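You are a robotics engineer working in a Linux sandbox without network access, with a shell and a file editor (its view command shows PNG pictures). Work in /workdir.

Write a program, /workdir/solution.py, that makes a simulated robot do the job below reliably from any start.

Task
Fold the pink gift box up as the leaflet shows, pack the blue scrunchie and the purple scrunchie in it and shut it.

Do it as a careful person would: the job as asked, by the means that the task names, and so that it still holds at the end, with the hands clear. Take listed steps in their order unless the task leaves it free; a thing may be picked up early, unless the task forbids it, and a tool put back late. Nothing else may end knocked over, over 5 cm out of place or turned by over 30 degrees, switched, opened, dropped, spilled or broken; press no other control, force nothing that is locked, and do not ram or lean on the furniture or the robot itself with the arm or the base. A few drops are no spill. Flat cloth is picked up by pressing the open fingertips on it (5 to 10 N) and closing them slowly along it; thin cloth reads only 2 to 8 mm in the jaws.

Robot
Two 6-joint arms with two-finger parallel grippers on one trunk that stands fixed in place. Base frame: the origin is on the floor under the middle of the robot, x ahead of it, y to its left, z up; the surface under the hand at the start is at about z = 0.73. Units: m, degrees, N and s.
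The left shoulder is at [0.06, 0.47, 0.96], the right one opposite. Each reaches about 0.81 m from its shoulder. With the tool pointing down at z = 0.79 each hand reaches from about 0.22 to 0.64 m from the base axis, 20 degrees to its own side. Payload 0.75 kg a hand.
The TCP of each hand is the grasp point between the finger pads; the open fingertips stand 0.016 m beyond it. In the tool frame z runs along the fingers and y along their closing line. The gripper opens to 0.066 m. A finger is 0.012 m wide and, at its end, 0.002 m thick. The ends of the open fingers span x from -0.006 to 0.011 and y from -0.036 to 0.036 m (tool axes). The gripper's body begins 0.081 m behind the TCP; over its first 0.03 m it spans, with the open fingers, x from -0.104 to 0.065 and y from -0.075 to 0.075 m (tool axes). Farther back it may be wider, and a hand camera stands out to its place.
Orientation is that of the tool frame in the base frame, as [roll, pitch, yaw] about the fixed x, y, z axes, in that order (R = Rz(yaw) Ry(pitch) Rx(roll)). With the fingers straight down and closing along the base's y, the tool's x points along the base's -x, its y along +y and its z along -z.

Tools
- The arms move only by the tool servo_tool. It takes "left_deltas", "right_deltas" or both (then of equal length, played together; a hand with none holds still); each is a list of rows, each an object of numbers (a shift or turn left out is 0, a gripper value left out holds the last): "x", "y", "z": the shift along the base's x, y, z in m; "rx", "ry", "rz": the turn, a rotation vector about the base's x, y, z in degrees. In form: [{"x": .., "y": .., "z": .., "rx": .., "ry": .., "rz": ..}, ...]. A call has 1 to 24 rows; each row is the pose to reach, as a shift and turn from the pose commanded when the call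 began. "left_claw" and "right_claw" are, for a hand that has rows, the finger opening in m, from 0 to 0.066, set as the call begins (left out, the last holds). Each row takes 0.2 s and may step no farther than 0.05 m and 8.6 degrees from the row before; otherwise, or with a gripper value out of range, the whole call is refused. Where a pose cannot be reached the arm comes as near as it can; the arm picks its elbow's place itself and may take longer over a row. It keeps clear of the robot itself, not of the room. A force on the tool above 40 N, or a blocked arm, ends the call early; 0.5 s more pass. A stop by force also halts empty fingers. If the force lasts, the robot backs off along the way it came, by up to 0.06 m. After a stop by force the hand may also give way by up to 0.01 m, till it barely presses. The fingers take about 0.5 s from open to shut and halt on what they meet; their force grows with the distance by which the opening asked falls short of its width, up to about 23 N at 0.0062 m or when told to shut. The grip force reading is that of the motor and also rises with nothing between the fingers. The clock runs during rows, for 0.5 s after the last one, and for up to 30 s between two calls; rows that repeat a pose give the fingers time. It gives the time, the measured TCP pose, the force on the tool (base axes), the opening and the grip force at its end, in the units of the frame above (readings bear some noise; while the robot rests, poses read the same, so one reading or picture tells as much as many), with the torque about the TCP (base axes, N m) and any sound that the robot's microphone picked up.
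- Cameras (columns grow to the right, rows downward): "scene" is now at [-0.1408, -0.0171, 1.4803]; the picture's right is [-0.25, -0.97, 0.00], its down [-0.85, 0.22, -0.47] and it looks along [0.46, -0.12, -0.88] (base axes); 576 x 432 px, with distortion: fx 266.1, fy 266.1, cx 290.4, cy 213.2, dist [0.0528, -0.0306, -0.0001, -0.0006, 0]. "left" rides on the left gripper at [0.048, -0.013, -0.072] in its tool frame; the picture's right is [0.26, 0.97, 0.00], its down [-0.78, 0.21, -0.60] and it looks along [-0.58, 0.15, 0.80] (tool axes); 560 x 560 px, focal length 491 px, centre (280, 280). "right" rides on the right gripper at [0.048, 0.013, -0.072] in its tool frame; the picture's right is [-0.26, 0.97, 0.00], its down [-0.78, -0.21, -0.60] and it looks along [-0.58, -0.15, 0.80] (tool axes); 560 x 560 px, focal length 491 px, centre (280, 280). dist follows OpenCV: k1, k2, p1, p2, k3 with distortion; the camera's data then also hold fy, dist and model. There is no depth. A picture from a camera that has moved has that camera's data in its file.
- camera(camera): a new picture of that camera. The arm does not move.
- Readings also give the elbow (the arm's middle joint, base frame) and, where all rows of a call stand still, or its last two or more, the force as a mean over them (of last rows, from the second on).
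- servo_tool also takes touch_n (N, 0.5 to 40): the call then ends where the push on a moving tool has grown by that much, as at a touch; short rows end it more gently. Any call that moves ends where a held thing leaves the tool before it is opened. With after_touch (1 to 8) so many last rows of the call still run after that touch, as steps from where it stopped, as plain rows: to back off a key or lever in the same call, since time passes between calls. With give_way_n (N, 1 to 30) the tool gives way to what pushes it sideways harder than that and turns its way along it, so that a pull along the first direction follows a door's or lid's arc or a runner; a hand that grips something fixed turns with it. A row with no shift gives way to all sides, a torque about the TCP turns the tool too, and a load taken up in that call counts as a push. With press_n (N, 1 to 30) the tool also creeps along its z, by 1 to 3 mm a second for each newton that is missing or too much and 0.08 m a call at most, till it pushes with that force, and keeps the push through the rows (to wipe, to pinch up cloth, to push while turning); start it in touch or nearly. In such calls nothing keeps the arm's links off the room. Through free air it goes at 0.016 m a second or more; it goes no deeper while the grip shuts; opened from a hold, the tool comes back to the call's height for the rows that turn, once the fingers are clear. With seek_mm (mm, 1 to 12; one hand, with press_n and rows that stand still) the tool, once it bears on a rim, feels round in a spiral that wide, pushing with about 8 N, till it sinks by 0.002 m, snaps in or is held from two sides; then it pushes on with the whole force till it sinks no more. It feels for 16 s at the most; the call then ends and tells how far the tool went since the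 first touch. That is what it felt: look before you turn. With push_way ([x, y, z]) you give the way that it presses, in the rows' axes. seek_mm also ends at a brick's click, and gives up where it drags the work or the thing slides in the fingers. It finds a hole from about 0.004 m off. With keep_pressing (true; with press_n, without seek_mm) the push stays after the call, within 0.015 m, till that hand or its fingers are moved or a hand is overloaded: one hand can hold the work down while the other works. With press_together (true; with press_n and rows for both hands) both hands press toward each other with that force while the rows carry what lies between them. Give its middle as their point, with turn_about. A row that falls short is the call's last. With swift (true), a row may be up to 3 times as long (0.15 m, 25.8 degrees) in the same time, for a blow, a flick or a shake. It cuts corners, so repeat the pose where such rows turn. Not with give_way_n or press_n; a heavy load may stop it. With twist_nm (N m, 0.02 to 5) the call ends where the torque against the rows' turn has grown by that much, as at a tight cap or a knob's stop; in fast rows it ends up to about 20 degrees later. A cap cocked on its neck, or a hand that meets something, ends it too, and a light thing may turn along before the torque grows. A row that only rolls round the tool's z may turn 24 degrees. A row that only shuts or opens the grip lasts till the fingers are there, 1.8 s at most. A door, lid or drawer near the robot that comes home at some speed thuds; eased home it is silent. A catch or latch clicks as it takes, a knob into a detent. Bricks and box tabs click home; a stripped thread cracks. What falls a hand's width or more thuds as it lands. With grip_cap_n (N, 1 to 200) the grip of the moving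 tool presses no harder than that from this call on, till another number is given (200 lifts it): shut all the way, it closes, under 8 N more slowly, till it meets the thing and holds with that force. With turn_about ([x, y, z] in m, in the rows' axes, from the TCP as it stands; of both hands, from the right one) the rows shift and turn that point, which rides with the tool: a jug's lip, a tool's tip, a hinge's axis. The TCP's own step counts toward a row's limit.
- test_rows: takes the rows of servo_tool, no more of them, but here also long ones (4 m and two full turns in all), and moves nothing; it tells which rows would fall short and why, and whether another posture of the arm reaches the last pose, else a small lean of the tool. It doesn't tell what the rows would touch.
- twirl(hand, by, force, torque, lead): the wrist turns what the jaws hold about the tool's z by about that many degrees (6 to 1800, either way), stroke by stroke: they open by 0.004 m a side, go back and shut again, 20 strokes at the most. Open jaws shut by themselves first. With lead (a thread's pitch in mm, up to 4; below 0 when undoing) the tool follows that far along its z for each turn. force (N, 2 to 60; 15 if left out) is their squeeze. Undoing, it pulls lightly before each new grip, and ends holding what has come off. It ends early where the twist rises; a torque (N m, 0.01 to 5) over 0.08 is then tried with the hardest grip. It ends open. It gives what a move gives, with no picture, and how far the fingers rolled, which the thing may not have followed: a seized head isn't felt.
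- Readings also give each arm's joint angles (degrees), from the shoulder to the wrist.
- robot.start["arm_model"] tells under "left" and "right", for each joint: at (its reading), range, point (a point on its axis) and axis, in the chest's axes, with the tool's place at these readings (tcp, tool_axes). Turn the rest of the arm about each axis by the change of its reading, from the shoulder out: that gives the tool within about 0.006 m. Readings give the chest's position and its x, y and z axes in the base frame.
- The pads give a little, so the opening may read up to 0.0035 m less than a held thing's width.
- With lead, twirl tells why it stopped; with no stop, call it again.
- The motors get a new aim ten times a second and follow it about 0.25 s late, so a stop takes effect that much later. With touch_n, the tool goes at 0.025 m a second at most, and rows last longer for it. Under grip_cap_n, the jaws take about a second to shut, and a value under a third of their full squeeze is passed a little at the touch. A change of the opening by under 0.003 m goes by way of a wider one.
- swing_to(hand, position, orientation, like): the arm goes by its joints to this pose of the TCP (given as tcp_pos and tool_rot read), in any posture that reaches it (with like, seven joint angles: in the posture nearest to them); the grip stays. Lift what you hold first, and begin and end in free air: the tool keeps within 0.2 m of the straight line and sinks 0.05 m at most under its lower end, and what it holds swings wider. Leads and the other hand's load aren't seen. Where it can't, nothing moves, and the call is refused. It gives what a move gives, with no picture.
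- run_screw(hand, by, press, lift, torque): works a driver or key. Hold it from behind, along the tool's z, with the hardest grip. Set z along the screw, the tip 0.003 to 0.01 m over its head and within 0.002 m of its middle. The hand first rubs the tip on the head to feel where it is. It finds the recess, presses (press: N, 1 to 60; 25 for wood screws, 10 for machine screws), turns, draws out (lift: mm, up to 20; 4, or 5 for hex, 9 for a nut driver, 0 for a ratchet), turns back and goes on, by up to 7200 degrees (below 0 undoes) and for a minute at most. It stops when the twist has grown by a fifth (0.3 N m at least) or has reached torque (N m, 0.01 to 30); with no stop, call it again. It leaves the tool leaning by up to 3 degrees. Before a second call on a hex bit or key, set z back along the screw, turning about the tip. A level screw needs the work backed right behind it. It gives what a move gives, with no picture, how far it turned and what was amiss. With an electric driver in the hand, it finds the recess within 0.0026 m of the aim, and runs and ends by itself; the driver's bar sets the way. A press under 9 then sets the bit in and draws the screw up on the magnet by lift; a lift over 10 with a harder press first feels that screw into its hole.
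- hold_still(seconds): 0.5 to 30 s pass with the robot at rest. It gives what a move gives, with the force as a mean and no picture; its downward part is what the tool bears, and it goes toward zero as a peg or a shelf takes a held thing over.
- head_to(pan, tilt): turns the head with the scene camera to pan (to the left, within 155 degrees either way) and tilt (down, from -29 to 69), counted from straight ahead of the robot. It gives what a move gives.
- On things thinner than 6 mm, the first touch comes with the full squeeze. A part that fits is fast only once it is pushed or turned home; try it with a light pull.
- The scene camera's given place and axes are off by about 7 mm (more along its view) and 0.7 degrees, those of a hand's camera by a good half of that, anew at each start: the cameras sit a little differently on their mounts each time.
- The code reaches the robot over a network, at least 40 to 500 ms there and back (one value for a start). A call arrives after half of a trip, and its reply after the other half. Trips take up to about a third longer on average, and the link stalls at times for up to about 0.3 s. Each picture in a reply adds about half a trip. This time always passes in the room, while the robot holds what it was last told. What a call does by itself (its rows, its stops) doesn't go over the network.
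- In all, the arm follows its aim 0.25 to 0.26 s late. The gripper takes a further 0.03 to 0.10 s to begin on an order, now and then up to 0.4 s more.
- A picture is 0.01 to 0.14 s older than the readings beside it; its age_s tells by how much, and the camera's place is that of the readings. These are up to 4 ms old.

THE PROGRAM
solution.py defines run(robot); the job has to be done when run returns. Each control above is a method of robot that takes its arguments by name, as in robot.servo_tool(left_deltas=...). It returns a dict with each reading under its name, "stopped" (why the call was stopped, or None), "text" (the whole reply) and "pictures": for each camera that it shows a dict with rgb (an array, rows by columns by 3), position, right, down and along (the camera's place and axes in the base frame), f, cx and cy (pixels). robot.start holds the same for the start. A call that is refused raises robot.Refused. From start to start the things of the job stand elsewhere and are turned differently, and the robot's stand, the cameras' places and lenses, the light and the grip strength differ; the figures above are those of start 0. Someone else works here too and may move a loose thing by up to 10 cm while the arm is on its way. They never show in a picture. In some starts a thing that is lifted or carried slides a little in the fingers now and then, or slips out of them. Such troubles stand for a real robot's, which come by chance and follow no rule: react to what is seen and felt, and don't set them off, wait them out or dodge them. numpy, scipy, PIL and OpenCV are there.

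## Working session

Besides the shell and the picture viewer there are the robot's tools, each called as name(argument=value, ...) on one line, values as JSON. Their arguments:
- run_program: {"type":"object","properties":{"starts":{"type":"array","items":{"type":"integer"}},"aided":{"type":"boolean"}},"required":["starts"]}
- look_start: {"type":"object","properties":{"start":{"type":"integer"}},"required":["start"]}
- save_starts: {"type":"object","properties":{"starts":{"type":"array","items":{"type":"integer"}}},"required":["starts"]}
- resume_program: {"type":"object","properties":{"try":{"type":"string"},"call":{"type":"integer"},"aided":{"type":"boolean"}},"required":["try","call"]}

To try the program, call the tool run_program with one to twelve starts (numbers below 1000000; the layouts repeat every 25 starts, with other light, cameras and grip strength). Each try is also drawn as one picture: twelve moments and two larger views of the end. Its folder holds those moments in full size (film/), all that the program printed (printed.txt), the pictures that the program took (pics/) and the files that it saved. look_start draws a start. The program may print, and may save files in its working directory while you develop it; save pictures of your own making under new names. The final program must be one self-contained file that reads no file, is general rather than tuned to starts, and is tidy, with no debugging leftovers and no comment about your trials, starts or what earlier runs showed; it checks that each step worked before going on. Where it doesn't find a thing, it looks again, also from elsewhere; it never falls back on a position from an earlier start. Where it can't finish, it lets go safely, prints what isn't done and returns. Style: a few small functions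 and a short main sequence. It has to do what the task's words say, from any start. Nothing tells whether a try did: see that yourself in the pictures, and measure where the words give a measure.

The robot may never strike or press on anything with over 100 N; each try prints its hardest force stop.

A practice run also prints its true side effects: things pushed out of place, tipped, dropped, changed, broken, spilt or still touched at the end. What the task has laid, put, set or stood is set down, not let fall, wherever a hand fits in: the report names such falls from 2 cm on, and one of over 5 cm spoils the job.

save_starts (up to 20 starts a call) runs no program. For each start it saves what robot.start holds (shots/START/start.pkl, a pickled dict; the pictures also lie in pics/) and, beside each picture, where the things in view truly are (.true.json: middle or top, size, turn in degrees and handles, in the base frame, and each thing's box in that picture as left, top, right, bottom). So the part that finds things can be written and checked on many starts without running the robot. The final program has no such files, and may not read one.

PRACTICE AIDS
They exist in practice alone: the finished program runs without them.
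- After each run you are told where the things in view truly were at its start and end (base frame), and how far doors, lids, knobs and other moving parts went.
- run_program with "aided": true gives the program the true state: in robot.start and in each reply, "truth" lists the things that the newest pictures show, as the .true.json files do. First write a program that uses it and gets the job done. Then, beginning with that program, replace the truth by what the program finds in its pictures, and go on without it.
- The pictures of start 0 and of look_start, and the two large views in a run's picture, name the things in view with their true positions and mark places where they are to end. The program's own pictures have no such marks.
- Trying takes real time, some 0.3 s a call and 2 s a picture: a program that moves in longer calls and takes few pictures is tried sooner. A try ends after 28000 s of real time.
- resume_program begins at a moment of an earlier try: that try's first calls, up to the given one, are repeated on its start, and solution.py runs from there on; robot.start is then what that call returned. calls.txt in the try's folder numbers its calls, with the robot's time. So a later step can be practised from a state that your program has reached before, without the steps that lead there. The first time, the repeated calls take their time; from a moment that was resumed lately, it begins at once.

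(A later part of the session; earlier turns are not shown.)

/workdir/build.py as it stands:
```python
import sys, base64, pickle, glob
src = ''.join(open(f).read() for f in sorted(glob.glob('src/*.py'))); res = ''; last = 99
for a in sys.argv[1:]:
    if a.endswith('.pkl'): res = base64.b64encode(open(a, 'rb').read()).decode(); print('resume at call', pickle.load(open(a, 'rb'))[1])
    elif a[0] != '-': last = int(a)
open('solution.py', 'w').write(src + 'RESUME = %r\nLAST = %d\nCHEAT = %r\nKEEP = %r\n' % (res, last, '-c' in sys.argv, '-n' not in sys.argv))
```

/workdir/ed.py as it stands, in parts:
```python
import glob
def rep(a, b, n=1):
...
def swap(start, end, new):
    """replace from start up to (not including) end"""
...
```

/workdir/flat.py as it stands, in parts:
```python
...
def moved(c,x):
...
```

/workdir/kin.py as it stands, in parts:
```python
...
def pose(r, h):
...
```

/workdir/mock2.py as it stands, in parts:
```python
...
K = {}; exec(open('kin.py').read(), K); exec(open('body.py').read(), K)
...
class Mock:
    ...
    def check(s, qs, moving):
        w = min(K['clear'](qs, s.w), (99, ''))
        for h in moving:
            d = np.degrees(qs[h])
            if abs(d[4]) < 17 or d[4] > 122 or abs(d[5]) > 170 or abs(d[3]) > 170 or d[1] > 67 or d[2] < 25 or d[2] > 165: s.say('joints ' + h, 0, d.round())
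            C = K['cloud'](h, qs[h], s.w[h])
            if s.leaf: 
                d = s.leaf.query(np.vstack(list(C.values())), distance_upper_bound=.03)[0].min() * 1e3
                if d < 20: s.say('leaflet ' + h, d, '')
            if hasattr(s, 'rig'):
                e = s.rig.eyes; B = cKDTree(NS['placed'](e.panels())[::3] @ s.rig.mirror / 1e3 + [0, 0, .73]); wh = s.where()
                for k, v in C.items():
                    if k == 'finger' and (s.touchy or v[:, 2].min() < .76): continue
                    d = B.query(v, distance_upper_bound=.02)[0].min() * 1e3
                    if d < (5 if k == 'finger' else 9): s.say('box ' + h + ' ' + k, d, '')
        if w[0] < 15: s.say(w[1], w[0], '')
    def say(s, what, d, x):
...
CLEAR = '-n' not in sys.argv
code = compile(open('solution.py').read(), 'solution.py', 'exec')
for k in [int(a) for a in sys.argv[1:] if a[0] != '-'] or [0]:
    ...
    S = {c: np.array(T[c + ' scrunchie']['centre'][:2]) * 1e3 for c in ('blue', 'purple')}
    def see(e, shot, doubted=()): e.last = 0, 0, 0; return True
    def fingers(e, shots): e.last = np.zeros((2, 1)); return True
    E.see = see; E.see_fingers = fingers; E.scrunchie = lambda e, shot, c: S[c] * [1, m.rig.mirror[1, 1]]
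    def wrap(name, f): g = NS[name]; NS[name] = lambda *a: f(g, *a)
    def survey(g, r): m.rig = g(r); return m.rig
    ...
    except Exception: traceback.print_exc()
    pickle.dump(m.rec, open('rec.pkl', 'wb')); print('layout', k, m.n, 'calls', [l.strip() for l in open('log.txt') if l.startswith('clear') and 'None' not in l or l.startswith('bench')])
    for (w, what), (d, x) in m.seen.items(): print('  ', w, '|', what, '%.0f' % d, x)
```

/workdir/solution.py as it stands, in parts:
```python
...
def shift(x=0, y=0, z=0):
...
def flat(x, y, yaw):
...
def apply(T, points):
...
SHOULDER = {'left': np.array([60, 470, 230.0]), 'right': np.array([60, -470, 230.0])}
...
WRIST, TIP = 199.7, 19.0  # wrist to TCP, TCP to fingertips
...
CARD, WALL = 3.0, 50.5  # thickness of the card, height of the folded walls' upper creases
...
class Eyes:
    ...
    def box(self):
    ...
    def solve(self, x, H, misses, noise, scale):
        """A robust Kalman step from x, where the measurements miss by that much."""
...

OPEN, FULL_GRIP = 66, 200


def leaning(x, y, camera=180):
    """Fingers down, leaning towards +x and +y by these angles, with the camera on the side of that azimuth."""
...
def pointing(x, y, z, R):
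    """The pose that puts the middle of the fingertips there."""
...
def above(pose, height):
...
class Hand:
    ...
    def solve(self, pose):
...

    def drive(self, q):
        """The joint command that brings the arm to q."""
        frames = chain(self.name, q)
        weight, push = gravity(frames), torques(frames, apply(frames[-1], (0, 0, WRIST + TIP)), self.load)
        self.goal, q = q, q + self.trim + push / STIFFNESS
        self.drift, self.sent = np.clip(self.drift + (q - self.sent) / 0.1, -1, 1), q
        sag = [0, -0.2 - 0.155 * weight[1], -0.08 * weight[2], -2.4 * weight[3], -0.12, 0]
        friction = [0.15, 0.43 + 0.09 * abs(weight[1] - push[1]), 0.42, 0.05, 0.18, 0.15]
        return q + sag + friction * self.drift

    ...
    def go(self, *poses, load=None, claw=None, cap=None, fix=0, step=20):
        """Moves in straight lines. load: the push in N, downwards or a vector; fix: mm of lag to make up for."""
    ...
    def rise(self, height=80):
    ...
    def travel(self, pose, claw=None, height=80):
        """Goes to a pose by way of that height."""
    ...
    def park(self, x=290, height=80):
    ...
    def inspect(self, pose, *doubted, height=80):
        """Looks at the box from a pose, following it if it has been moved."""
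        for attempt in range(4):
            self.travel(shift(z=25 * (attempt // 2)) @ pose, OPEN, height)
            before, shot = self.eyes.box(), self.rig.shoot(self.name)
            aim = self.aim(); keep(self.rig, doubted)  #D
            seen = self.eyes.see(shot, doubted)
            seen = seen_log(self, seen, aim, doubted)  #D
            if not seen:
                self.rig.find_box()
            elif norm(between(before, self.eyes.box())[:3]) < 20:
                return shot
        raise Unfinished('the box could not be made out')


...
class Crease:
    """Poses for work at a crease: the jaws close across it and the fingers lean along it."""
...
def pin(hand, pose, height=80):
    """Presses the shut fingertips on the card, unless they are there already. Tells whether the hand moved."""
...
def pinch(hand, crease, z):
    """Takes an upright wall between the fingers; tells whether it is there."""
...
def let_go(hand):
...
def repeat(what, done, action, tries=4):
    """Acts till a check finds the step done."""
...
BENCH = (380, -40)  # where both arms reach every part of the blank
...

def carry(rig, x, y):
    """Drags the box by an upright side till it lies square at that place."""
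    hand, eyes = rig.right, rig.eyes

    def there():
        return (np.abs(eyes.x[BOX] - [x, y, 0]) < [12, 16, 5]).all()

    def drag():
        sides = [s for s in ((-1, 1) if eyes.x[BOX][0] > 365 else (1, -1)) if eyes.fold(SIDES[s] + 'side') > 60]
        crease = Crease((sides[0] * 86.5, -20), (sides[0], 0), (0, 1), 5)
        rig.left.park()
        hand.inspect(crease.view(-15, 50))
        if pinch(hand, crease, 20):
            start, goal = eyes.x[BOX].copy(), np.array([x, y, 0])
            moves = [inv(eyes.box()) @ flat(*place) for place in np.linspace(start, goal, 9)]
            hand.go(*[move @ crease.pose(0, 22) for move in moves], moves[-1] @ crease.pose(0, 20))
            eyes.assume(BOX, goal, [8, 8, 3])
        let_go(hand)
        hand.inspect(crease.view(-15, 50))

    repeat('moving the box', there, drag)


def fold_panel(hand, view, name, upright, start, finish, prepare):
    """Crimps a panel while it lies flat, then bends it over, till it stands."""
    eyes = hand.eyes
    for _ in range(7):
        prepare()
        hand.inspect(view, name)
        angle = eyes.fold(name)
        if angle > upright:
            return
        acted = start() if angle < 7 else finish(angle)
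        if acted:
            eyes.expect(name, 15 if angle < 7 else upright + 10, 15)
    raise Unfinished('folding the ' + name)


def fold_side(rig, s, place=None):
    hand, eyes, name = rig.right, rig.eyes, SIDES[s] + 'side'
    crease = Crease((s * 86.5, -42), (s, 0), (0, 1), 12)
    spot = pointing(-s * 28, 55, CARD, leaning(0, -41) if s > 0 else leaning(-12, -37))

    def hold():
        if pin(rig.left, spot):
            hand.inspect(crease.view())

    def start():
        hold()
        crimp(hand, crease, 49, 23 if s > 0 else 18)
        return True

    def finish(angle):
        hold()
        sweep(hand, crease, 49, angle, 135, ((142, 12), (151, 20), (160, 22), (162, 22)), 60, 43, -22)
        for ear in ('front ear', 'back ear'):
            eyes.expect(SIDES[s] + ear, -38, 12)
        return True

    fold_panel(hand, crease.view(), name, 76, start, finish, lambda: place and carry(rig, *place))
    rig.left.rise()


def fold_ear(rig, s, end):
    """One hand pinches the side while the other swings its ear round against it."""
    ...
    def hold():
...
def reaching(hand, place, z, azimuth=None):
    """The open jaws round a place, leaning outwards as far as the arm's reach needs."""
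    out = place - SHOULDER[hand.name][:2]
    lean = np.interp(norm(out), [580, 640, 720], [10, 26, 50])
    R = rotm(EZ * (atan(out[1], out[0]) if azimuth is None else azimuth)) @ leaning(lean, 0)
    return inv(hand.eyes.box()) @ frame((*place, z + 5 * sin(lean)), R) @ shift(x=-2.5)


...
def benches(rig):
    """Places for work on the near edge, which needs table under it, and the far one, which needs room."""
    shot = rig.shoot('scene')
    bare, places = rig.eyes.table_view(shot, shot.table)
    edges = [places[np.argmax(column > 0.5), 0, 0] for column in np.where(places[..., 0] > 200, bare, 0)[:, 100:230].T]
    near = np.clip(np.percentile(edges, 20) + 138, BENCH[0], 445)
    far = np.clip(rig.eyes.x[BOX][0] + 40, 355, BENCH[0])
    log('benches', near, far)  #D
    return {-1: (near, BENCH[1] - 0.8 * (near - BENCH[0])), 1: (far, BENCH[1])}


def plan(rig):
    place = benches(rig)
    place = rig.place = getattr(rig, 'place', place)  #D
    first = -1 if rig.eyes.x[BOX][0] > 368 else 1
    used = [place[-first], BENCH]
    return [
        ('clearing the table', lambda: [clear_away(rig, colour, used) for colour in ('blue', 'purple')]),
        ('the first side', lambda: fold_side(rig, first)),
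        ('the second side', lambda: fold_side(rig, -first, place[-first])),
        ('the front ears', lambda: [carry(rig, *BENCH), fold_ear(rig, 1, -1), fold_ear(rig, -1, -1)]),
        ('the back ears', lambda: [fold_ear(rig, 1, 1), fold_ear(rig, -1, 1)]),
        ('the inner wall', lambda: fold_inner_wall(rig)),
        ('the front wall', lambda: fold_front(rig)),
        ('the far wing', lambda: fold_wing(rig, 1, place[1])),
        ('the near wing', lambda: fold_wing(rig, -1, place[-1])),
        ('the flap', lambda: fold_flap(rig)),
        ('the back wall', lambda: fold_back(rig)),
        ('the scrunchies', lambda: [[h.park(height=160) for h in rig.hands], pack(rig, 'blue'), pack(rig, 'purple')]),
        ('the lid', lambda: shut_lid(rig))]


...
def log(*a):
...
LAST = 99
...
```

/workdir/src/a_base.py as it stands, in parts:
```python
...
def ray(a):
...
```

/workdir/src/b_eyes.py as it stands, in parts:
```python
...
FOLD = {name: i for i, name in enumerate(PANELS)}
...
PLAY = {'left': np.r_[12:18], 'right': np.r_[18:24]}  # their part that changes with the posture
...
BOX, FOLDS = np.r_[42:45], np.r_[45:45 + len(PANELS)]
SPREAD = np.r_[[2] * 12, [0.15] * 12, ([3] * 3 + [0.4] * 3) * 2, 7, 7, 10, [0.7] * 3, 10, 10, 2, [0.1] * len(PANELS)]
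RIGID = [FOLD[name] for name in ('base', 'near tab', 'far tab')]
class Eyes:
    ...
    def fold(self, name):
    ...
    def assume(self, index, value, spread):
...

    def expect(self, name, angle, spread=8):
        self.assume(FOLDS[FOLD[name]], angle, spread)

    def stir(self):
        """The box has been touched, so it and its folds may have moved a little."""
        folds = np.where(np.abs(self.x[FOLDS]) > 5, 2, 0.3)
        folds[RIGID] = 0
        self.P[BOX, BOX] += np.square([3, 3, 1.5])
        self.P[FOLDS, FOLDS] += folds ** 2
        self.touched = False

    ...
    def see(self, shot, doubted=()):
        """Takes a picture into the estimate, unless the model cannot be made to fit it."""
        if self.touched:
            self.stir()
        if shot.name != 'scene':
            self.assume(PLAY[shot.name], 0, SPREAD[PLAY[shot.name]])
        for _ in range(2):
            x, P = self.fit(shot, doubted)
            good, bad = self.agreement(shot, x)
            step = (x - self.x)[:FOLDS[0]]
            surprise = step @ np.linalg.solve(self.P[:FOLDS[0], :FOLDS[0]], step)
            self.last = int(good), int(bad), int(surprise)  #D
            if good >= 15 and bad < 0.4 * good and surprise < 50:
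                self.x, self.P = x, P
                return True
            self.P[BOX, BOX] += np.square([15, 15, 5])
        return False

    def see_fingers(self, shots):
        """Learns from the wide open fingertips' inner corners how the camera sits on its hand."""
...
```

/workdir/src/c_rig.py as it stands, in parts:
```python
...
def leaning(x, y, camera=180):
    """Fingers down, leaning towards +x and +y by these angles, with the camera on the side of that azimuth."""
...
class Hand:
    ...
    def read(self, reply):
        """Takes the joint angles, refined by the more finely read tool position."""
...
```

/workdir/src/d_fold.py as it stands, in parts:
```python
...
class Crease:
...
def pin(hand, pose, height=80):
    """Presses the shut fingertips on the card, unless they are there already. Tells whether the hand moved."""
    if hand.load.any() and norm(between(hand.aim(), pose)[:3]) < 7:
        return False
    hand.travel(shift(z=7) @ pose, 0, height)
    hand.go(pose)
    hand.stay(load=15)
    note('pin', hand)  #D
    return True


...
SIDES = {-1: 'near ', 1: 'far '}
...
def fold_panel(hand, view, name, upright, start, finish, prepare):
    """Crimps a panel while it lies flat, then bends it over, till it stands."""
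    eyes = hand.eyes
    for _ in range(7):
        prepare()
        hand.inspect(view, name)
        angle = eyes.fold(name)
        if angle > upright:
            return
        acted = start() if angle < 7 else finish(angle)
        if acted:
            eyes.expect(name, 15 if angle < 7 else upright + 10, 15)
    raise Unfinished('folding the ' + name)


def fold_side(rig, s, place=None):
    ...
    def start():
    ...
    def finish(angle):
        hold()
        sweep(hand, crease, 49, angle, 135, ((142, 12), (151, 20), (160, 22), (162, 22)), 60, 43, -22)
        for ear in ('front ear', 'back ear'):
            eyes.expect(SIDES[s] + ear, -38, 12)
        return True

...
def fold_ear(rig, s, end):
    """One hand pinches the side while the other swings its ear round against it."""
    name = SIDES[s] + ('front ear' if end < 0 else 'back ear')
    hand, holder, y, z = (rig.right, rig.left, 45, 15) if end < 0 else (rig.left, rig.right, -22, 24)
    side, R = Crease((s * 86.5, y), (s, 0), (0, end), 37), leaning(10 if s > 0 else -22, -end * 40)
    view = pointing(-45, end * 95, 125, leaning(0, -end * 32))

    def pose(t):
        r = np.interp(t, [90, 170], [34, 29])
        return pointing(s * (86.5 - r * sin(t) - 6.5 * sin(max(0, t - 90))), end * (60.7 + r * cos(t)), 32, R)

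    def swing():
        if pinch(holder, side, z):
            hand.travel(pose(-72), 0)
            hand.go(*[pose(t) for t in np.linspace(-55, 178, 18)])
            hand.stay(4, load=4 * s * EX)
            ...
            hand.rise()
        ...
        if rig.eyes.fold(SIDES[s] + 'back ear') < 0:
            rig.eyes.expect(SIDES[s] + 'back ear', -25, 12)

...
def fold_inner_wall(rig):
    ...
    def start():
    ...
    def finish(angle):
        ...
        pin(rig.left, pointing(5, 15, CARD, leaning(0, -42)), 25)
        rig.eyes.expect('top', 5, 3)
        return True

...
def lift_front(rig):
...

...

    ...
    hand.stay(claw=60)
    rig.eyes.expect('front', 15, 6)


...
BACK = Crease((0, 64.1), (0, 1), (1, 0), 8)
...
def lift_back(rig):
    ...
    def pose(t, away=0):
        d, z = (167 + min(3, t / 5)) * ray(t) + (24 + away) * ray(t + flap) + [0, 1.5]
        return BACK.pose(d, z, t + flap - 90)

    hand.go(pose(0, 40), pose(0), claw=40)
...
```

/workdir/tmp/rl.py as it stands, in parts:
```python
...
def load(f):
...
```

View /workdir/tmp/ov.png

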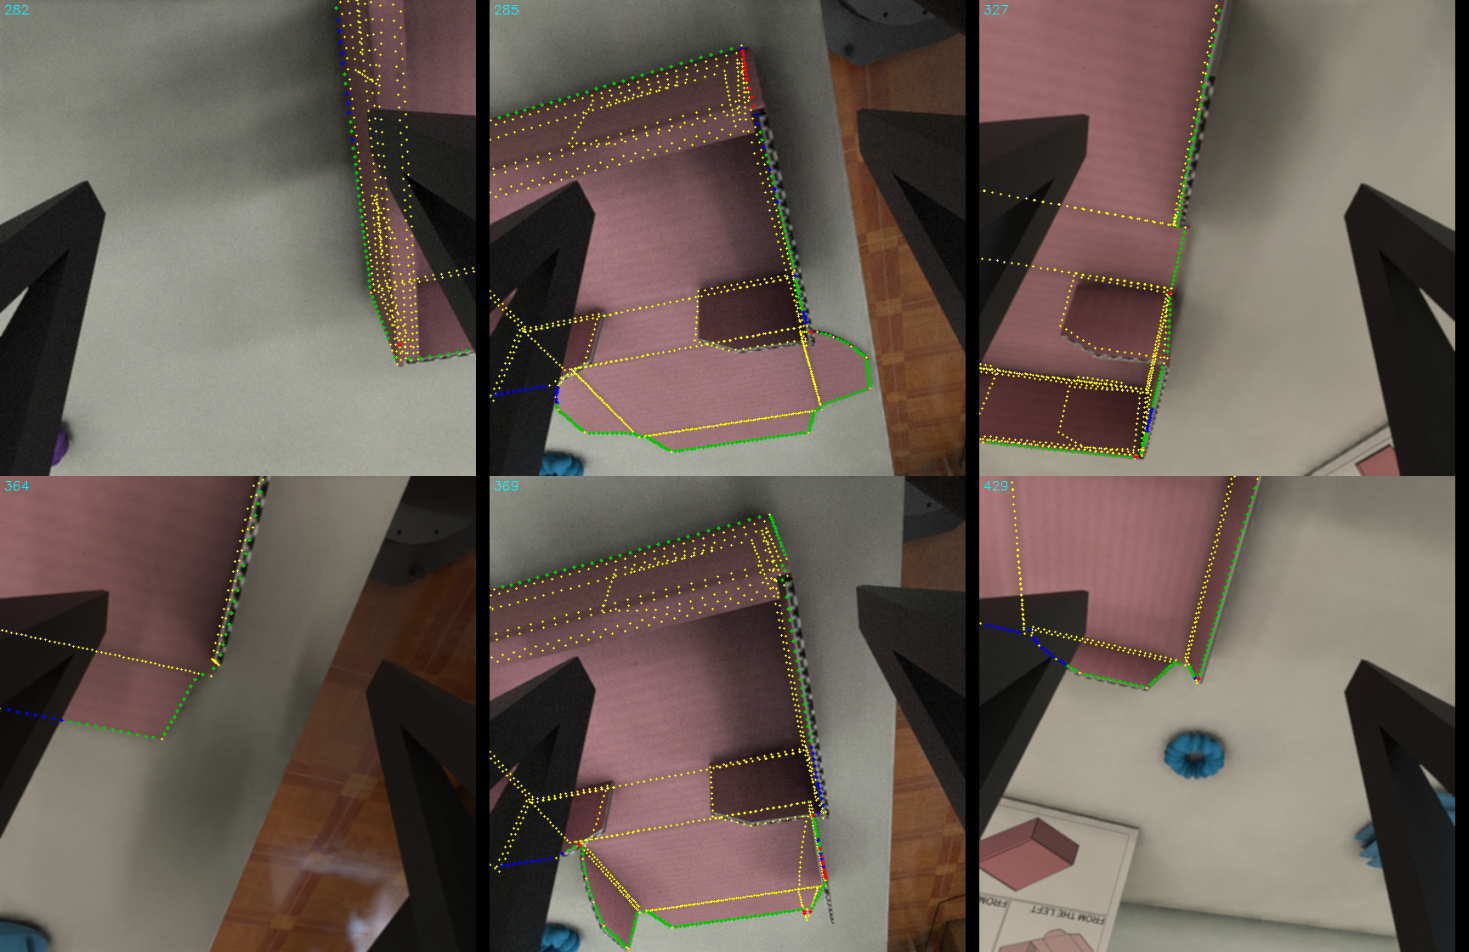

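```bash
cd /workdir; cat > tmp/e2.py <<'EOF'
from ed import *
rep('''    def expect(self, name, angle, spread=8):
        self.assume(FOLDS[FOLD[name]], angle, spread)
''', '''    def expect(self, name, angle, spread=4):
        self.assume(FOLDS[FOLD[name]], angle, spread)

    def doubt(self, names, spread):
        for name in names:
            self.expect(name, self.fold(name), spread)
''')
rep('''        folds[RIGID] = 0
''', '''        folds[RIGID] = folds[self.P[FOLDS, FOLDS] > 10] = 0
''')
rep('''            self.assume(PLAY[shot.name], 0, SPREAD[PLAY[shot.name]])
        for _ in range(2):
''', '''            self.assume(PLAY[shot.name], 0, SPREAD[PLAY[shot.name]])
        self.doubt([name for name in doubted if abs(self.fold(name)) > 5], 12)
        for _ in range(2):
''')
rep('''                self.x, self.P = x, P
                return True
            self.P[BOX, BOX] += np.square([15, 15, 5])
        return False
''', '''                self.x, self.P = x, P
                self.doubt([name for name in doubted if abs(self.fold(name)) > 5], 3)
                return True
            self.P[BOX, BOX] += np.square([15, 15, 5])
        return False
''')
rep("eyes.expect(name, 15 if angle < 7 else upright + 10, 15)", "eyes.expect(name, 15 if angle < 7 else upright + 12)")
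rep("eyes.expect(SIDES[s] + ear, -38, 12)", "eyes.expect(SIDES[s] + ear, -38)")
rep("rig.eyes.expect(SIDES[s] + 'back ear', -25, 12)", "rig.eyes.expect(SIDES[s] + 'back ear', -23)")
rep("rig.eyes.expect('front', 15, 6)", "rig.eyes.expect('front', 15)")
rep("rig.eyes.expect('top', 5, 3)", "rig.eyes.expect('top', 5)")
rep('''        d, z = (167 + min(3, t / 5)) * ray(t) + (24 + away) * ray(t + flap) + [0, 1.5]
        return BACK.pose(d, z, t + flap - 90)
''', '''        slope = flap + t * min(1, (118 - flap) / 58)
        d, z = (167 + min(3, t / 5)) * ray(t) + (24 + away) * ray(slope) + [0, 1.5]
        return BACK.pose(d, z, slope - 90)
''')
rep("leaning(10 if s > 0 else -22, -end * 40)", "leaning(18 if s > 0 else -22, -end * 40)")
EOF
PYTHONPATH=. python3 tmp/e2.py
python3 - <<'EOF'
s=open('/workdir/mock2.py').read()
s=s.replace("            C = K['cloud']","            wd = np.linalg.norm(NS['chain']('right', d)[3, :3, 3] - NS['SHOULDER']['right'])\n            if wd > 572: s.say('REACH ' + h, -wd, '')\n            C = K['cloud']")
s=s.replace("    def see(e, shot, doubted=()): e.last = 0, 0, 0; return True","    def see(e, shot, doubted=()):\n        e.last = 0, 0, 0\n        if e.fold('flap') == 70: e.expect('flap', 76)\n        return True")
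open('/workdir/mock2.py','w').write(s)
EOF
grep -n "def ik" -A14 kin.py | head -30
python3 build.py -n; (python3 mock2.py 0 14 13 > tmp/m0.txt &  python3 mock2.py 16 3 4 > tmp/m1.txt; wait); cat tmp/m0.txt tmp/m1.txt | grep -v "shove:8\|fold_lid_over" | cut -c1-170
```

```text
20:def ik(h, p, R, near=None):
21-    R6 = R @ TOOL.T; w = p - R6[:, 0] * L3 - SH[h]
22-    q0 = np.arctan2(w[1], w[0]); rr = np.hypot(w[0], w[1]); d = np.linalg.norm(w)
23-    if d > L1 + L2 - 1e-4: return None
24-    a = np.arccos((L1 ** 2 + d * d - L2 ** 2) / (2 * L1 * d)); b = np.arccos((L1 ** 2 + L2 ** 2 - d * d) / (2 * L1 * L2))
25-    q1 = np.arctan2(rr, w[2]) - a - OFF; q2 = np.pi - b + OFF
26-    M = (Rz(q0) @ Ry(q1 + q2 - np.pi / 2)).T @ R6
27-    q4 = np.arccos(np.clip(M[0, 0], -1, 1)); q3 = np.arctan2(M[1, 0], -M[2, 0]); q5 = np.arctan2(M[0, 1], M[0, 2])
28-    q = np.array([q0, q1, q2, q3, q4, q5])
29-    if near is not None:
30-        wrap = lambda x: (x + np.pi) % (2 * np.pi) - np.pi
31-        alt = np.array([q0, q1, q2, wrap(q3 + np.pi), -q4, wrap(q5 + np.pi)])
32-        if np.abs(alt - near).sum() < np.abs(q - near).sum(): q = alt
33-    return q
34-def pose(r, h):
layout 0 484 calls ['benches 390.0 380.0']
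   fold_side/2 | REACH right -573  start:931>crimp:794>level:787>feel:780
   fold_ear/4 | joints left 0 [-44.  41.  96. -79.  17.  35.] swing:959
   fold_front/6 | R rail - L rail 10  lift_front:1011
   shut_lid/12 | box left rail 1  tuck_lid:1217
   raised a pose is out of reach fold_side:941>inspect:639>travel:622>solve:565>joints_for:115
UNFINISHED a pose is out of reach
layout 14 51 calls ['benches 380.0 380.0', 'clear blue [ 441. -239.] [ 432 -276]']
   calibrate/ | REACH left -585  inspect:639>travel:627
layout 13 484 calls ['benches 380.0 380.0']
   fold_side/2 | REACH right -573  start:931>crimp:794>level:787>feel:780
   fold_ear/4 | joints left 0 [-44.  41.  96. -79.  17.  35.] swing:959
   fold_front/6 | R rail - L rail 10  lift_front:1011
   pack/11 | joints left 0 [-33.  13. 140.  -0.  16.   0.] put_in:1330>pick:1267
   pack/11 | joints right 0 [ 33.  12. 143.   0.  15.   0.] put_in:1330>pick:1267
   shut_lid/12 | box left rail 1  tuck_lid:1217
layout 16 524 calls ['benches 380.0 364.0', 'clear purple [ 310. -243.] [ 304 -276]']
   clear_away/0 | joints right 0 [ 42.  22. 131.  -0.  17.   0.] pick:1268
   fold_side/2 | REACH right -573  carry:902>drag:899>let_go:863>rise:617
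   fold_side/2 | right rail plate 7  start:931>crimp:794>level:787>feel:780
   fold_ear/4 | leaflet left 15  swing:958>travel:630
   fold_ear/4 | joints left 0 [-44.  41.  96. -79.  17.  35.] swing:959
   fold_front/6 | R rail - L rail 10  lift_front:1011
   fold_wing/8 | REACH right -573  carry:902>drag:899>let_go:863>rise:617
   pack/11 | joints right 0 [ 38.  16. 137.   0.  17.   0.] put_in:1330>pick:1268
   shut_lid/12 | box left rail 1  tuck_lid:1217
layout 3 502 calls ['benches 380.0 380.0', 'clear blue [395. 205.] [384 296]']
   survey/ | REACH left -576  park:634>travel:627
   fold_side/1 | joints right 0 [ 46.  21. 122.  -3.  14. -55.] finish:936>sweep:826
   fold_side/2 | REACH right -573  start:931>crimp:794>level:787>feel:780
   fold_ear/4 | joints left 0 [-44.  41.  96. -79.  17.  35.] swing:959
   fold_front/6 | R rail - L rail 10  lift_front:1011
   shut_lid/12 | box left rail 1  tuck_lid:1217
layout 4 542 calls ['benches 380.0 355.0', 'clear blue [489. 249.] [500 272]', 'clear purple [ 503. -227.] [ 440 -280]']
   calibrate/ | left finger plate 15  inspect:639>travel:627
   calibrate/ | joints left 0 [-63.  10. 127. -43.  17.  11.] inspect:639>travel:627
   calibrate/ | joints right 0 [ 59.  12. 125.  55.  16. -15.] inspect:639>travel:627
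   fold_side/1 | joints left 0 [-56.  15. 123. -96.  16.  24.] start:930>hold:926>pin:769>travel:627
   fold_side/1 | left cube plate 0  start:930>hold:926>pin:769>travel:630
   fold_side/1 | joints right 0 [ 56.  39. 100. -53.  13.  -4.] start:931>crimp:803
   fold_side/2 | joints left 0 [ -61.   20.  121. -107.   10.   29.] carry:902>drag:892>park:634>travel:627
   fold_side/2 | REACH right -573  carry:902>drag:899>let_go:863>rise:617
   fold_side/2 | right rail plate 7  start:931>crimp:794>level:787>feel:780
   fold_ear/4 | joints left 0 [-44.  41.  96. -79.  17.  35.] swing:959
   fold_front/6 | R rail - L rail 10  lift_front:1011
   fold_wing/7 | right cube plate 8  start:1086>hold:1082>pin:769>travel:630
   fold_wing/8 | REACH right -573  carry:902>drag:899>let_go:863>rise:617
   shut_lid/12 | box left rail 1  tuck_lid:1217
```

```bash
cd /workdir; cat body.py; sed -n 1,19p kin.py
```

```text
from scipy.spatial import cKDTree
def _box(x0,x1,y0,y1,z0,z1,st=7):
    g=np.array(np.meshgrid(*[np.linspace(a,b,int(abs(b-a)/st)+2) for a,b in((x0,x1),(y0,y1),(z0,z1))],indexing='ij')); m=np.ones(g.shape[1:],bool); m[1:-1,1:-1,1:-1]=False
    return g[:,m].T
PARTS={'rail':_box(-22,22,-75,75,-95,-130),'cube':_box(30,65,-22,22,-85,-110),'block':_box(-104,-55,-23,23,-100,-146),'stalk':_box(-60,-20,-15,15,-125,-160),'motor':_box(-25,25,-30,30,-130,-230)}
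def fingers(w):
    P=[]
    for z in np.arange(0,96,4.):
        x0=-2.5-min(z,75)*.13; x1=7.5+min(z,64)*.43; t=2+z*.2
        for s in(-1,1): P+=[(x,s*(w/2+y),-z) for x in np.linspace(x0,x1,5) for y in(0,t)]
    return np.array(P)
def cloud(h,q,w):
    p,R,J,e,wr=fk(h,q,True); p=p+R[:,2]*.019
    C={k:p+v@R.T/1e3 for k,v in PARTS.items()}; C['finger']=p+fingers(w*1e3)@R.T/1e3
    d=(e-wr)/np.linalg.norm(e-wr); u=np.cross(d,[0,0,1]); u/=np.linalg.norm(u); v=np.cross(d,u)
    C['fore']=np.array([wr+d*t+.03*(u*np.cos(a)+v*np.sin(a)) for t in np.arange(-.02,.3,.012) for a in np.arange(0,6.28,.4)])
    return C
def clear(q,w):
    C={h:cloud(h,q[h],w[h]) for h in q}; out=[]
    names=list(C['left']); T=cKDTree(np.vstack(list(C['left'].values()))); lab=np.concatenate([[k]*len(v) for k,v in C['left'].items()])
    for k,v in C['right'].items():
        d,i=T.query(v,distance_upper_bound=.03); j=d.argmin()
        if np.isfinite(d[j]): out.append((d[j]*1e3,'R %s - L %s'%(k,lab[i[j]])))
    for h in C:
        for k,v in C[h].items():
            if k!='finger': out.append(((v[:,2].min()-.733)*1e3,h+' '+k+' table'))
            out.append((np.hypot(np.maximum(v[:,0]-.175,0),np.maximum(v[:,2]-.835,0)).min()*1e3,h+' '+k+' plate'))
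    return min(out)
import numpy as np
from scipy.spatial.transform import Rotation as Rot
SH = {'left': np.array([0.06, 0.47, 0.96]), 'right': np.array([0.06, -0.47, 0.96])}
L1, L2, L3, OFF = 0.30594, 0.300, 0.1997, np.arctan2(0.06, 0.3)
def Rx(a): c, s = np.cos(a), np.sin(a); return np.array([[1, 0, 0], [0, c, -s], [0, s, c]])
def Ry(a): c, s = np.cos(a), np.sin(a); return np.array([[c, 0, s], [0, 1, 0], [-s, 0, c]])
def Rz(a): c, s = np.cos(a), np.sin(a); return np.array([[c, -s, 0], [s, c, 0], [0, 0, 1]])
TOOL = Ry(np.pi / 2)
MIR = {'left': np.array([-1, 1, 1, -1, 1, -1]), 'right': np.ones(6)}
def joints(r, h):
    return np.radians(np.array(r[h + '_joint angles'])[[0, 1, 3, 4, 5, 6]]) * MIR[h]
def fk(h, q, full=False):
    R1 = Rz(q[0]); R2 = R1 @ Ry(q[1]); e = SH[h] + R2 @ np.array([0.06, 0, 0.3])
    R3 = R2 @ Ry(q[2] - np.pi / 2); w = e + R3[:, 0] * L2
    R4 = R3 @ Rx(q[3]); R5 = R4 @ Ry(q[4]); R6 = R5 @ Rx(q[5]); p = w + R5[:, 0] * L3
    if not full: return p, R6 @ TOOL
    ax = [R1[:, 2], R2[:, 1], R3[:, 1], R3[:, 0], R5[:, 1], R5[:, 0]]; pt = [SH[h], SH[h], e, w, w, w]
    J = np.array([np.r_[np.cross(a, p - o), a] for a, o in zip(ax, pt)]).T
    return p, R6 @ TOOL, J, e, w
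```

```bash
cd /workdir; cat > tmp/e3.py <<'EOF'
from ed import *
rep('''OPEN, FULL_GRIP = 66, 200
''', '''OPEN, FULL_GRIP = 66, 200
REACH = 568  # from the shoulder to the wrist
BODY = [(0, 75, -95), (0, -75, -95), (65, 0, -85), (-104, 0, -100)]  # the gripper's corners, from the fingertips
''')
rep('''    def drive(self, q):''', '''    def stretch(self, pose):
        return apply(self.eyes.box() @ pose, (0, 0, -WRIST - TIP)) - SHOULDER[self.name]

    def strain(self, pose):
        """By how much a pose is too far away, too near the robot's own stand or too straight in the wrist."""
        if norm(self.stretch(pose)) > REACH:
            return norm(self.stretch(pose)) - REACH
        body = apply(self.eyes.box() @ pose, BODY)
        return max(0, np.minimum(195 - body[:, 0], 125 - body[:, 2]).max(), 18 - self.solve(pose)[4])

    def within_reach(self, pose):
        out = self.stretch(pose)
        back = out * [1, 1, 0] * min(0, np.sqrt(REACH ** 2 - out[2] ** 2) / norm(out[:2]) - 1)
        return shift(*back @ self.eyes.box()[:3, :3]) @ pose

    def drive(self, q):''')
rep("self.travel(shift(z=25 * (attempt // 2)) @ pose, OPEN, height)", "self.travel(self.within_reach(above(pose, height + 25 * (attempt // 2))), OPEN, height)")
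swap('def carry(rig, x, y):', 'def fold_panel(', '''def carry(rig, x, y):
    """Drags the box by an upright side till it lies square at that place."""
    eyes, goal = rig.eyes, np.array([x, y, 0])

    def way(hand, grip):
        """The box's places on its way and the hand's poses there, as far as the arm goes with ease."""
        places = np.linspace(eyes.x[BOX], goal, 9)
        poses = [inv(eyes.box()) @ flat(*place) @ grip.pose(0, 22) for place in places]
        n = np.argmax([hand.strain(pose) > 4 for pose in poses] + [True])
        return places[:n], poses[:n]

    def drag():
        options = [(rig.hands[::end], Crease((s * 86.5, end * 20), (s, 0), (0, -end), lean), s, end)
                   for end in (-1, 1) for lean in (10, 25) for s in SIDES if eyes.fold(SIDES[s] + 'side') > 60]
        (hand, other), grip, s, end = max(options, key=lambda o: len(way(o[0][0], o[1])[0]))
        view = Crease((s * 86.5, end * 20), (s, 0), (0, -end), 5).view(-15, 50)
        other.park()
        hand.inspect(view)
        places, poses = way(hand, grip)
        log('drag', hand.name, s, len(places))  #D
        if poses and pinch(hand, grip, 20):
            hand.go(*poses, shift(z=-2) @ poses[-1])
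            eyes.assume(BOX, places[-1], [8, 8, 3])
        let_go(hand)
        hand.inspect(view)
        if hand is rig.left:
            hand.park()

    repeat('moving the box', lambda: (np.abs(eyes.x[BOX] - goal) < [12, 16, 5]).all(), drag)


''')
swap('def fold_side(rig, s, place=None):', '    def hold():', '''def side_work(rig, s, end):
    """The hand at that end of a side with its crease, and the other hand with the spot that it holds down."""
    hand, holder = rig.hands[::end]
    R = leaning(0, end * 41) if s > 0 else leaning(-12, end * 37)
    return hand, Crease((s * 86.5, end * 42), (s, 0), (0, -end), 12), holder, pointing(-s * 28, -end * 55, CARD, R)


def side_strain(rig, s, end):
    hand, crease, holder, spot = side_work(rig, s, end)
    poses = crease.pose(54, 0, -6, -OPEN), crease.pose(-12, 5, 33, 54), crease.pose(-40, 16, -22, -60)
    return holder.strain(spot) + sum(map(hand.strain, poses)) + s + end


def fold_side(rig, s, end, place=None):
    eyes, name = rig.eyes, SIDES[s] + 'side'
    hand, crease, holder, spot = side_work(rig, s, end)

''')
rep('''        if pin(rig.left, spot):
            hand.inspect(crease.view())
''', '''        if pin(holder, spot):
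            hand.inspect(crease.view())
''')
rep('''lambda: place and carry(rig, *place))
    rig.left.rise()
''', '''lambda: place and carry(rig, *place))
    holder.rise()
    if hand is rig.left:
        hand.park()
''')
rep('''    first = -1 if rig.eyes.x[BOX][0] > 368 else 1
''', '''    first, end = min(((s, end) for s in SIDES for end in (-1, 1)), key=lambda way: side_strain(rig, *way))
    log('first', first, end, [round(side_strain(rig, s, e)) for s in SIDES for e in (-1, 1)])  #D
''')
rep("fold_side(rig, first))", "fold_side(rig, first, end))")
rep("fold_side(rig, -first, place[-first]))", "fold_side(rig, -first, -1, place[-first]))")
rep("leaning(18 if s > 0 else -22, -end * 40)", "leaning(16 if s > 0 else -22, -end * 40)")
rep("np.clip(np.percentile(edges, 20) + 138, BENCH[0], 445)", "np.clip(np.percentile(edges, 20) + 138, 390, 445)")
rep("lean = np.interp(norm(out), [580, 640, 720], [10, 26, 50])", "lean = np.interp(norm(out), [300, 400, 580, 640, 720], [0, 10, 10, 26, 50])")
EOF
PYTHONPATH=. python3 tmp/e3.py
sed -i "s/or l.startswith('bench')\]/or l.startswith(('bench', 'first', 'drag'))]/; s/open('solution.py').read(), 'solution.py'/open('tmp\/msol.py').read(), 'solution.py'/" mock2.py
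cat > mk.sh <<'EOF'
# mock: sh mk.sh LAST layouts...
L=$1; shift; cat src/*.py > tmp/msol.py; printf "RESUME = ''\nLAST = $L\nCHEAT = False\nKEEP = False\n" >> tmp/msol.py
echo "$@" | tr ' ' '\n' | xargs -P 2 -I{} sh -c 'python3 mock2.py {} > tmp/mk{}.txt 2>&1'
for k in "$@"; do cat tmp/mk$k.txt; done | grep -v "shove:8\|fold_lid_over\|tuck_lid\|lift_front" | cut -c1-220
EOF
sh mk.sh 2 0 1 2 3 4 5 6 7 8 9 10 11 12 13 14 15 16 17 18 19 20 21 22 23 24
```

```text
layout 0 116 calls ['benches 390.0 380.0', 'first -1 -1 [-2, 0, 100, 63]', 'drag right -1 9']
   fold_side/2 | REACH right -573  start:968>crimp:811>level:804>feel:797
layout 1 147 calls ['benches 390.0 380.0', 'first 1 1 [52, 103, 295, 17]', 'clear purple [ 291. -216.] [ 308 -284]', 'drag left 1 7', 'drag right 1 9']
   fold_side/1 | REACH right -583  start:967>hold:963>pin:787
   fold_side/1 | joints right 0 [ 33.  68.  43.  41.  81. -23.] start:967>hold:963>pin:786>travel:647
layout 2 116 calls ['benches 445.0 380.0', 'first -1 -1 [11, 51, 202, 148]', 'drag right -1 9']
   fold_side/1 | REACH right -581  start:968>crimp:820
   fold_side/2 | REACH right -573  start:968>crimp:811>level:804>feel:797
layout 3 134 calls ['benches 390.0 380.0', 'first -1 -1 [7, 57, 16, 193]', 'clear blue [395. 205.] [384 296]', 'drag right -1 9']
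   survey/ | REACH left -576  park:651>travel:644
   fold_side/1 | joints right 0 [ 46.  21. 122.  -3.  14. -55.] finish:973>sweep:843
   fold_side/2 | REACH right -573  start:968>crimp:811>level:804>feel:797
layout 4 153 calls ['benches 390.0 355.0', 'first 1 1 [36, 66, 17, 2]', 'clear blue [489. 249.] [500 272]', 'clear purple [ 503. -227.] [ 444 -288]', 'drag right 1 9']
   calibrate/ | left finger plate 15  inspect:656>travel:644
   calibrate/ | joints left 0 [-63.  10. 127. -43.  17.  11.] inspect:656>travel:644
   calibrate/ | joints right 0 [ 59.  12. 125.  55.  16. -15.] inspect:656>travel:644
layout 5 116 calls ['benches 445.0 380.0', 'first -1 -1 [21, 32, 208, 155]', 'drag right -1 9']
   fold_side/1 | REACH right -591  start:968>crimp:820
   fold_side/1 | joints right 0 [ 41.  69.  37.  28.  96. -56.] start:968>crimp:820
   fold_side/2 | REACH right -573  start:968>crimp:811>level:804>feel:797
layout 6 117 calls ['benches 390.0 380.0', 'first -1 1 [7, 0, 0, 164]', 'drag right -1 9']
   fold_side/2 | REACH right -573  start:968>crimp:811>level:804>feel:797
layout 7 134 calls ['benches 390.0 380.0', 'first -1 -1 [-1, 11, 129, 9]', 'clear blue [480. 177.] [532 228]', 'drag right -1 9']
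   fold_side/1 | joints left 0 [-49.  45.  92. -63.  17. -28.] start:967>hold:963>pin:786>travel:647
   fold_side/2 | REACH right -573  start:968>crimp:811>level:804>feel:797
layout 8 116 calls ['benches 390.0 380.0', 'first 1 -1 [48, 77, 0, 345]', 'drag right 1 9']
layout 9 116 calls ['benches 390.0 380.0', 'first -1 -1 [8, 32, 204, 9]', 'drag right -1 9']
   fold_side/1 | REACH right -578  start:968>crimp:820
   fold_side/2 | REACH right -573  start:968>crimp:811>level:804>feel:797
layout 10 165 calls ['benches 390.0 380.0', 'first 1 1 [18, 73, 218, 2]', 'clear blue [397. 248.] [372 312]', 'clear purple [ 369. -265.] [ 352 -284]', 'drag left 1 8', 'drag right 1 9']
   calibrate/ | left finger plate 7  inspect:656>travel:644
   calibrate/ | joints left 0 [-61.  15. 121. -50.  16.   9.] inspect:656>travel:644
   fold_side/2 | REACH right -577  carry:927>drag:919>pinch:872>travel:644
layout 11 116 calls ['benches 390.0 380.0', 'first -1 -1 [1, 15, 34, 121]', 'drag right -1 9']
   fold_side/1 | joints right 0 [ 49.  27. 113. -11.  16. -46.] finish:973>sweep:843
   fold_side/2 | REACH right -573  start:968>crimp:811>level:804>feel:797
layout 12 139 calls ['benches 390.0 380.0', 'first -1 -1 [6, 44, 16, 143]', 'clear purple [368. 211.] [372 296]', 'drag right -1 9']
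   fold_side/1 | left rail plate 15  start:968>crimp:811>level:804>feel:797
   fold_side/1 | joints left 0 [-49.  21. 122.   8.  14.  48.] finish:973>sweep:843
   fold_side/2 | REACH left -573  start:968>crimp:811>level:804>feel:797
layout 13 116 calls ['benches 390.0 380.0', 'first -1 -1 [-1, 14, 83, 2]', 'drag right -1 9']
   fold_side/2 | REACH right -573  start:968>crimp:811>level:804>feel:797
layout 14 152 calls ['benches 390.0 380.0', 'first 1 1 [23, 38, 204, 2]', 'clear blue [ 441. -239.] [ 444 -284]', 'drag left 1 8', 'drag right 1 9']
   fold_side/2 | REACH left -577  carry:927>drag:919>pinch:872>travel:644
layout 15 129 calls ['benches 390.0 380.0', 'first 1 1 [92, 87, 408, 2]', 'drag left 1 7', 'drag right 1 9']
   fold_side/2 | REACH right -573  carry:927>drag:919>pinch:872>travel:644
layout 16 134 calls ['benches 390.0 364.0', 'first 1 -1 [33, 35, 0, 2]', 'clear purple [ 310. -243.] [ 300 -280]', 'drag right 1 9']
   fold_side/2 | leaflet left 19  rise:634
layout 17 121 calls ['benches 390.0 380.0', 'first -1 -1 [-2, 0, 121, 14]', 'drag right -1 9']
   fold_side/2 | REACH left -573  start:968>crimp:811>level:804>feel:797
layout 18 116 calls ['benches 390.0 380.0', 'first -1 -1 [-2, 125, 137, 118]', 'drag right -1 9']
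   fold_side/2 | REACH right -573  start:968>crimp:811>level:804>feel:797
layout 19 139 calls ['benches 390.0 380.0', 'first 1 -1 [64, 91, 2, 309]', 'clear purple [393. 177.] [516 248]', 'drag right 1 9']
   fold_side/1 | joints left 0 [-39.  31. 114.  40.  13.   8.] start:968>crimp:820
layout 20 139 calls ['benches 390.0 380.0', 'first 1 -1 [9, 49, 2, 253]', 'clear purple [333. 274.] [476 292]', 'drag right 1 9']
   fold_side/1 | joints left 0 [-42.  37. 103.  63.  16. -11.] start:968>crimp:820
layout 21 135 calls ['benches 390.0 380.0', 'first -1 1 [21, 9, 102, 192]', 'clear purple [ 334. -208.] [ 512 -244]', 'drag right -1 9']
   fold_side/1 | REACH left -576  start:968>crimp:820
   fold_side/2 | REACH right -573  start:968>crimp:811>level:804>feel:797
layout 22 116 calls ['benches 390.0 380.0', 'first -1 -1 [-2, 0, 9, 143]', 'drag right -1 9']
   fold_side/2 | REACH right -573  start:968>crimp:811>level:804>feel:797
layout 23 117 calls ['benches 390.0 380.0', 'first -1 1 [26, 19, 71, 211]', 'drag right -1 9']
   fold_side/1 | joints left 0 [-42.  67.  40. -25.  97.  63.] start:968>crimp:820
   fold_side/1 | REACH left -587  start:968>crimp:825
   fold_side/2 | REACH right -573  start:968>crimp:811>level:804>feel:797
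layout 24 139 calls ['benches 390.0 380.0', 'first 1 -1 [3, 24, 0, 190]', 'clear purple [378. 230.] [400 296]', 'drag right 1 9']
```

```bash
cd /workdir; python3 - <<'EOF'
import pickle
s=pickle.load(open('shots/0/start.pkl','rb'))
m=s['arm_model']['right']
for j in (m['joints'] if 'joints' in m else m): print(j if isinstance(j,str) else {k:j[k] for k in ('at','range')})
EOF
grep -h "reach" runs/*/log.txt runs/*/printed.txt 2>/dev/null | cut -c1-260 | sort | uniq | head -12
python3 - <<'EOF'
from ed import *
rep('''    return hand, Crease((s * 86.5, end * 42), (s, 0), (0, -end), 12), holder, pointing(-s * 28, -end * 55, CARD, R)
''','''    spot = pointing(-s * 28, -end * 55, CARD, R)
    return hand, Crease((s * 86.5, end * 42), (s, 0), (0, -end), 12), holder, spot
''')
rep('''    """Presses the shut fingertips on the card, unless they are there already. Tells whether the hand moved."""
''','''    """Presses the shut fingertips on the card, unless they are there already. Tells whether the hand moved."""
    pose = hand.within_reach(pose)
''')
EOF
python3 build.py runs/049_start0/mark10.pkl -c
```

```text
at
range
point
axis
slides
tcp
tool_axes
    if q is None: raise RuntimeError('out of reach %s %s' % (s.name, p * 1e3))
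    if q is None: raise RuntimeError('out of reach %s %s' % (s.name, p))
RuntimeError: out of reach right [ 0.4 -0.   0.7]
RuntimeError: out of reach right [468.9  -0.3 806.3]
RuntimeError: out of reach right [498.3 -34.  800.5]
STOP None ["left hand out of reach, approached as far as the arm can: row 1 (row 1: the arm would meet the robot's body; short by 0.012 m and 1.0 degrees)"]
STOP None ['left hand out of reach, approached as far as the arm can: row 1 (row 1: joint 6 at its end (1 is at the shoulder); short by 0.005 m and 2.0 degrees)']
STOP None ['left hand out of reach, approached as far as the arm can: row 1 (row 1: joint 6 at its end (1 is at the shoulder); short by 0.012 m and 2.0 degrees)']
STOP None ['left hand out of reach, approached as far as the arm can: row 14 (row 14: joint 4, 6 at its end (1 is at the shoulder); short by 0.004 m and 3.0 degrees)']
STOP None ['left hand out of reach, approached as far as the arm can: row 3 (row 3: joint 6 at its end (1 is at the shoulder); short by 0.003 m and 2.0 degrees)']
STOP None ['right hand out of reach, approached as far as the arm can: row 1 (row 1: joint 2 at its end (1 is at the shoulder); short by 0.022 m and 3.0 degrees)']
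STOP None ['right hand out of reach, approached as far as the arm can: row 11 (row 11: joint 2 at its end (1 is at the shoulder); short by 0.02 m and 0.0 degrees)']
resume at call 419
```

resume_program(try="049_start0", call=419, aided=true)

```text
start 0: the program ran to its end; ended at 864 s after 100 calls; force stops 0; side effects: none; picture: runs/050_start0/film.png
truly, at the start (base frame, m): pink gift box middle [0.405, -0.042, 0.731], turned 16.0 degrees; blue scrunchie middle [0.563, 0.213, 0.739], turned -127.0 degrees; pink gift box inside top [0.404, -0.041, 0.733], turned 16.0 degrees; purple scrunchie middle [0.506, -0.358, 0.739], turned -65.0 degrees; pink gift box lid middle [0.357, 0.123, 0.731], turned to -0.0 degrees (shut 90.0, open 0.0); pink gift box lid flap middle [0.336, 0.199, 0.731], turned to 0.0 degrees (shut 90.0, open 0.0); pink gift box left lid wing middle [0.26, 0.098, 0.731], turned to 0.0 degrees (shut 90.0, open 0.0); pink gift box back wall middle [0.38, 0.043, 0.731], turned to -0.0 degrees (shut 90.0, open 0.0); pink gift box inner wall middle [0.445, -0.181, 0.731], turned to -0.0 degrees (shut 90.0, open 0.0); pink gift box right lid wing middle [0.453, 0.154, 0.731], turned to 0.0 degrees (shut 90.0, open 0.0); pink gift box wall top middle [0.437, -0.154, 0.731], turned to -0.0 degrees (shut 90.0, open 0.0); pink gift box left back ear middle [0.274, 0.012, 0.731], turned to 0.0 degrees (shut 90.0, open 0.0); pink gift box left front ear middle [0.323, -0.159, 0.731], turned to -0.0 degrees (shut 90.0, open 0.0); pink gift box front wall middle [0.429, -0.128, 0.731], turned to -0.0 degrees (shut 90.0, open 0.0); pink gift box right back ear middle [0.487, 0.073, 0.731], turned to 0.0 degrees (shut 90.0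, open 0.0); pink gift box left side middle [0.298, -0.073, 0.731], turned to -0.0 degrees (shut 90.0, open 0.0)
truly, at the end (base frame, m): blue shorts middle [0.401, 0.521, 0.748], its own corners (two of the hem, then the upper outer ends) [[0.413, 0.638, 0.76], [0.401, 0.49, 0.731], [0.39, 0.564, 0.732], [0.453, 0.592, 0.766]], the middle of its top edge [0.447, 0.614, 0.732], 30% lying open; pink gift box wall top middle [0.369, -0.105, 0.781], turned to 81.4 degrees (shut 90.0, open 0.0); pink gift box inner wall middle [0.369, -0.101, 0.757], turned to 97.7 degrees (shut 90.0, open 0.0); pink gift box lid flap middle [0.369, -0.097, 0.761], turned to 87.4 degrees (shut 90.0, open 0.0); pink gift box left side middle [0.284, -0.042, 0.756], turned to 89.8 degrees (shut 90.0, open 0.0); pink gift box left lid wing middle [0.29, -0.038, 0.763], turned to 93.7 degrees (shut 90.0, open 0.0); pink gift box lid middle [0.371, -0.037, 0.781], turned to 92.3 degrees (shut 90.0, open 0.0); folded blue shorts middle [0.649, 0.523, 0.753], turned -89.0 degrees; folded blue shorts middle [0.638, 0.512, 0.737], turned -91.0 degrees; pink gift box back wall middle [0.372, 0.021, 0.756], turned to 87.5 degrees (shut 90.0, open 0.0); pink gift box right lid wing middle [0.451, -0.042, 0.763], turned to 93.6 degrees (shut 90.0, open 0.0); pink gift box right side middle [0.456, -0.047, 0.756], turned to 91.4 degrees (shut 90.0, open 0.0)
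truly, parts that move: pink gift box lid turns from 90 (shut) to 0 (open) degrees: -0 at the start, -0.1 to 92.7 on the way, 92.3 at the end; pink gift box lid flap turns from 90 (shut) to 0 (open) degrees: 0 at the start, 0 to 145 on the way, 87.4 at the end; pink gift box left lid wing turns from 90 (shut) to 0 (open) degrees: 0 at the start, 0 to 172 on the way, 93.7 at the end; pink gift box back wall turns from 90 (shut) to 0 (open) degrees: -0 at the start, -1.1 to 90.6 on the way, 87.5 at the end; pink gift box inner wall turns from 90 (shut) to 0 (open) degrees: -0 at the start, -0 to 148.2 on the way, 97.7 at the end; pink gift box right lid wing turns from 90 (shut) to 0 (open) degrees: 0 at the start, 0 to 172 on the way, 93.6 at the end; pink gift box wall top turns from 90 (shut) to 0 (open) degrees: -0 at the start, -0 to 83.1 on the way, 81.4 at the end; pink gift box left back ear turns from 90 (shut) to 0 (open) degrees: 0 at the start, -77.6 to 172 on the way, 90.6 at the end
```

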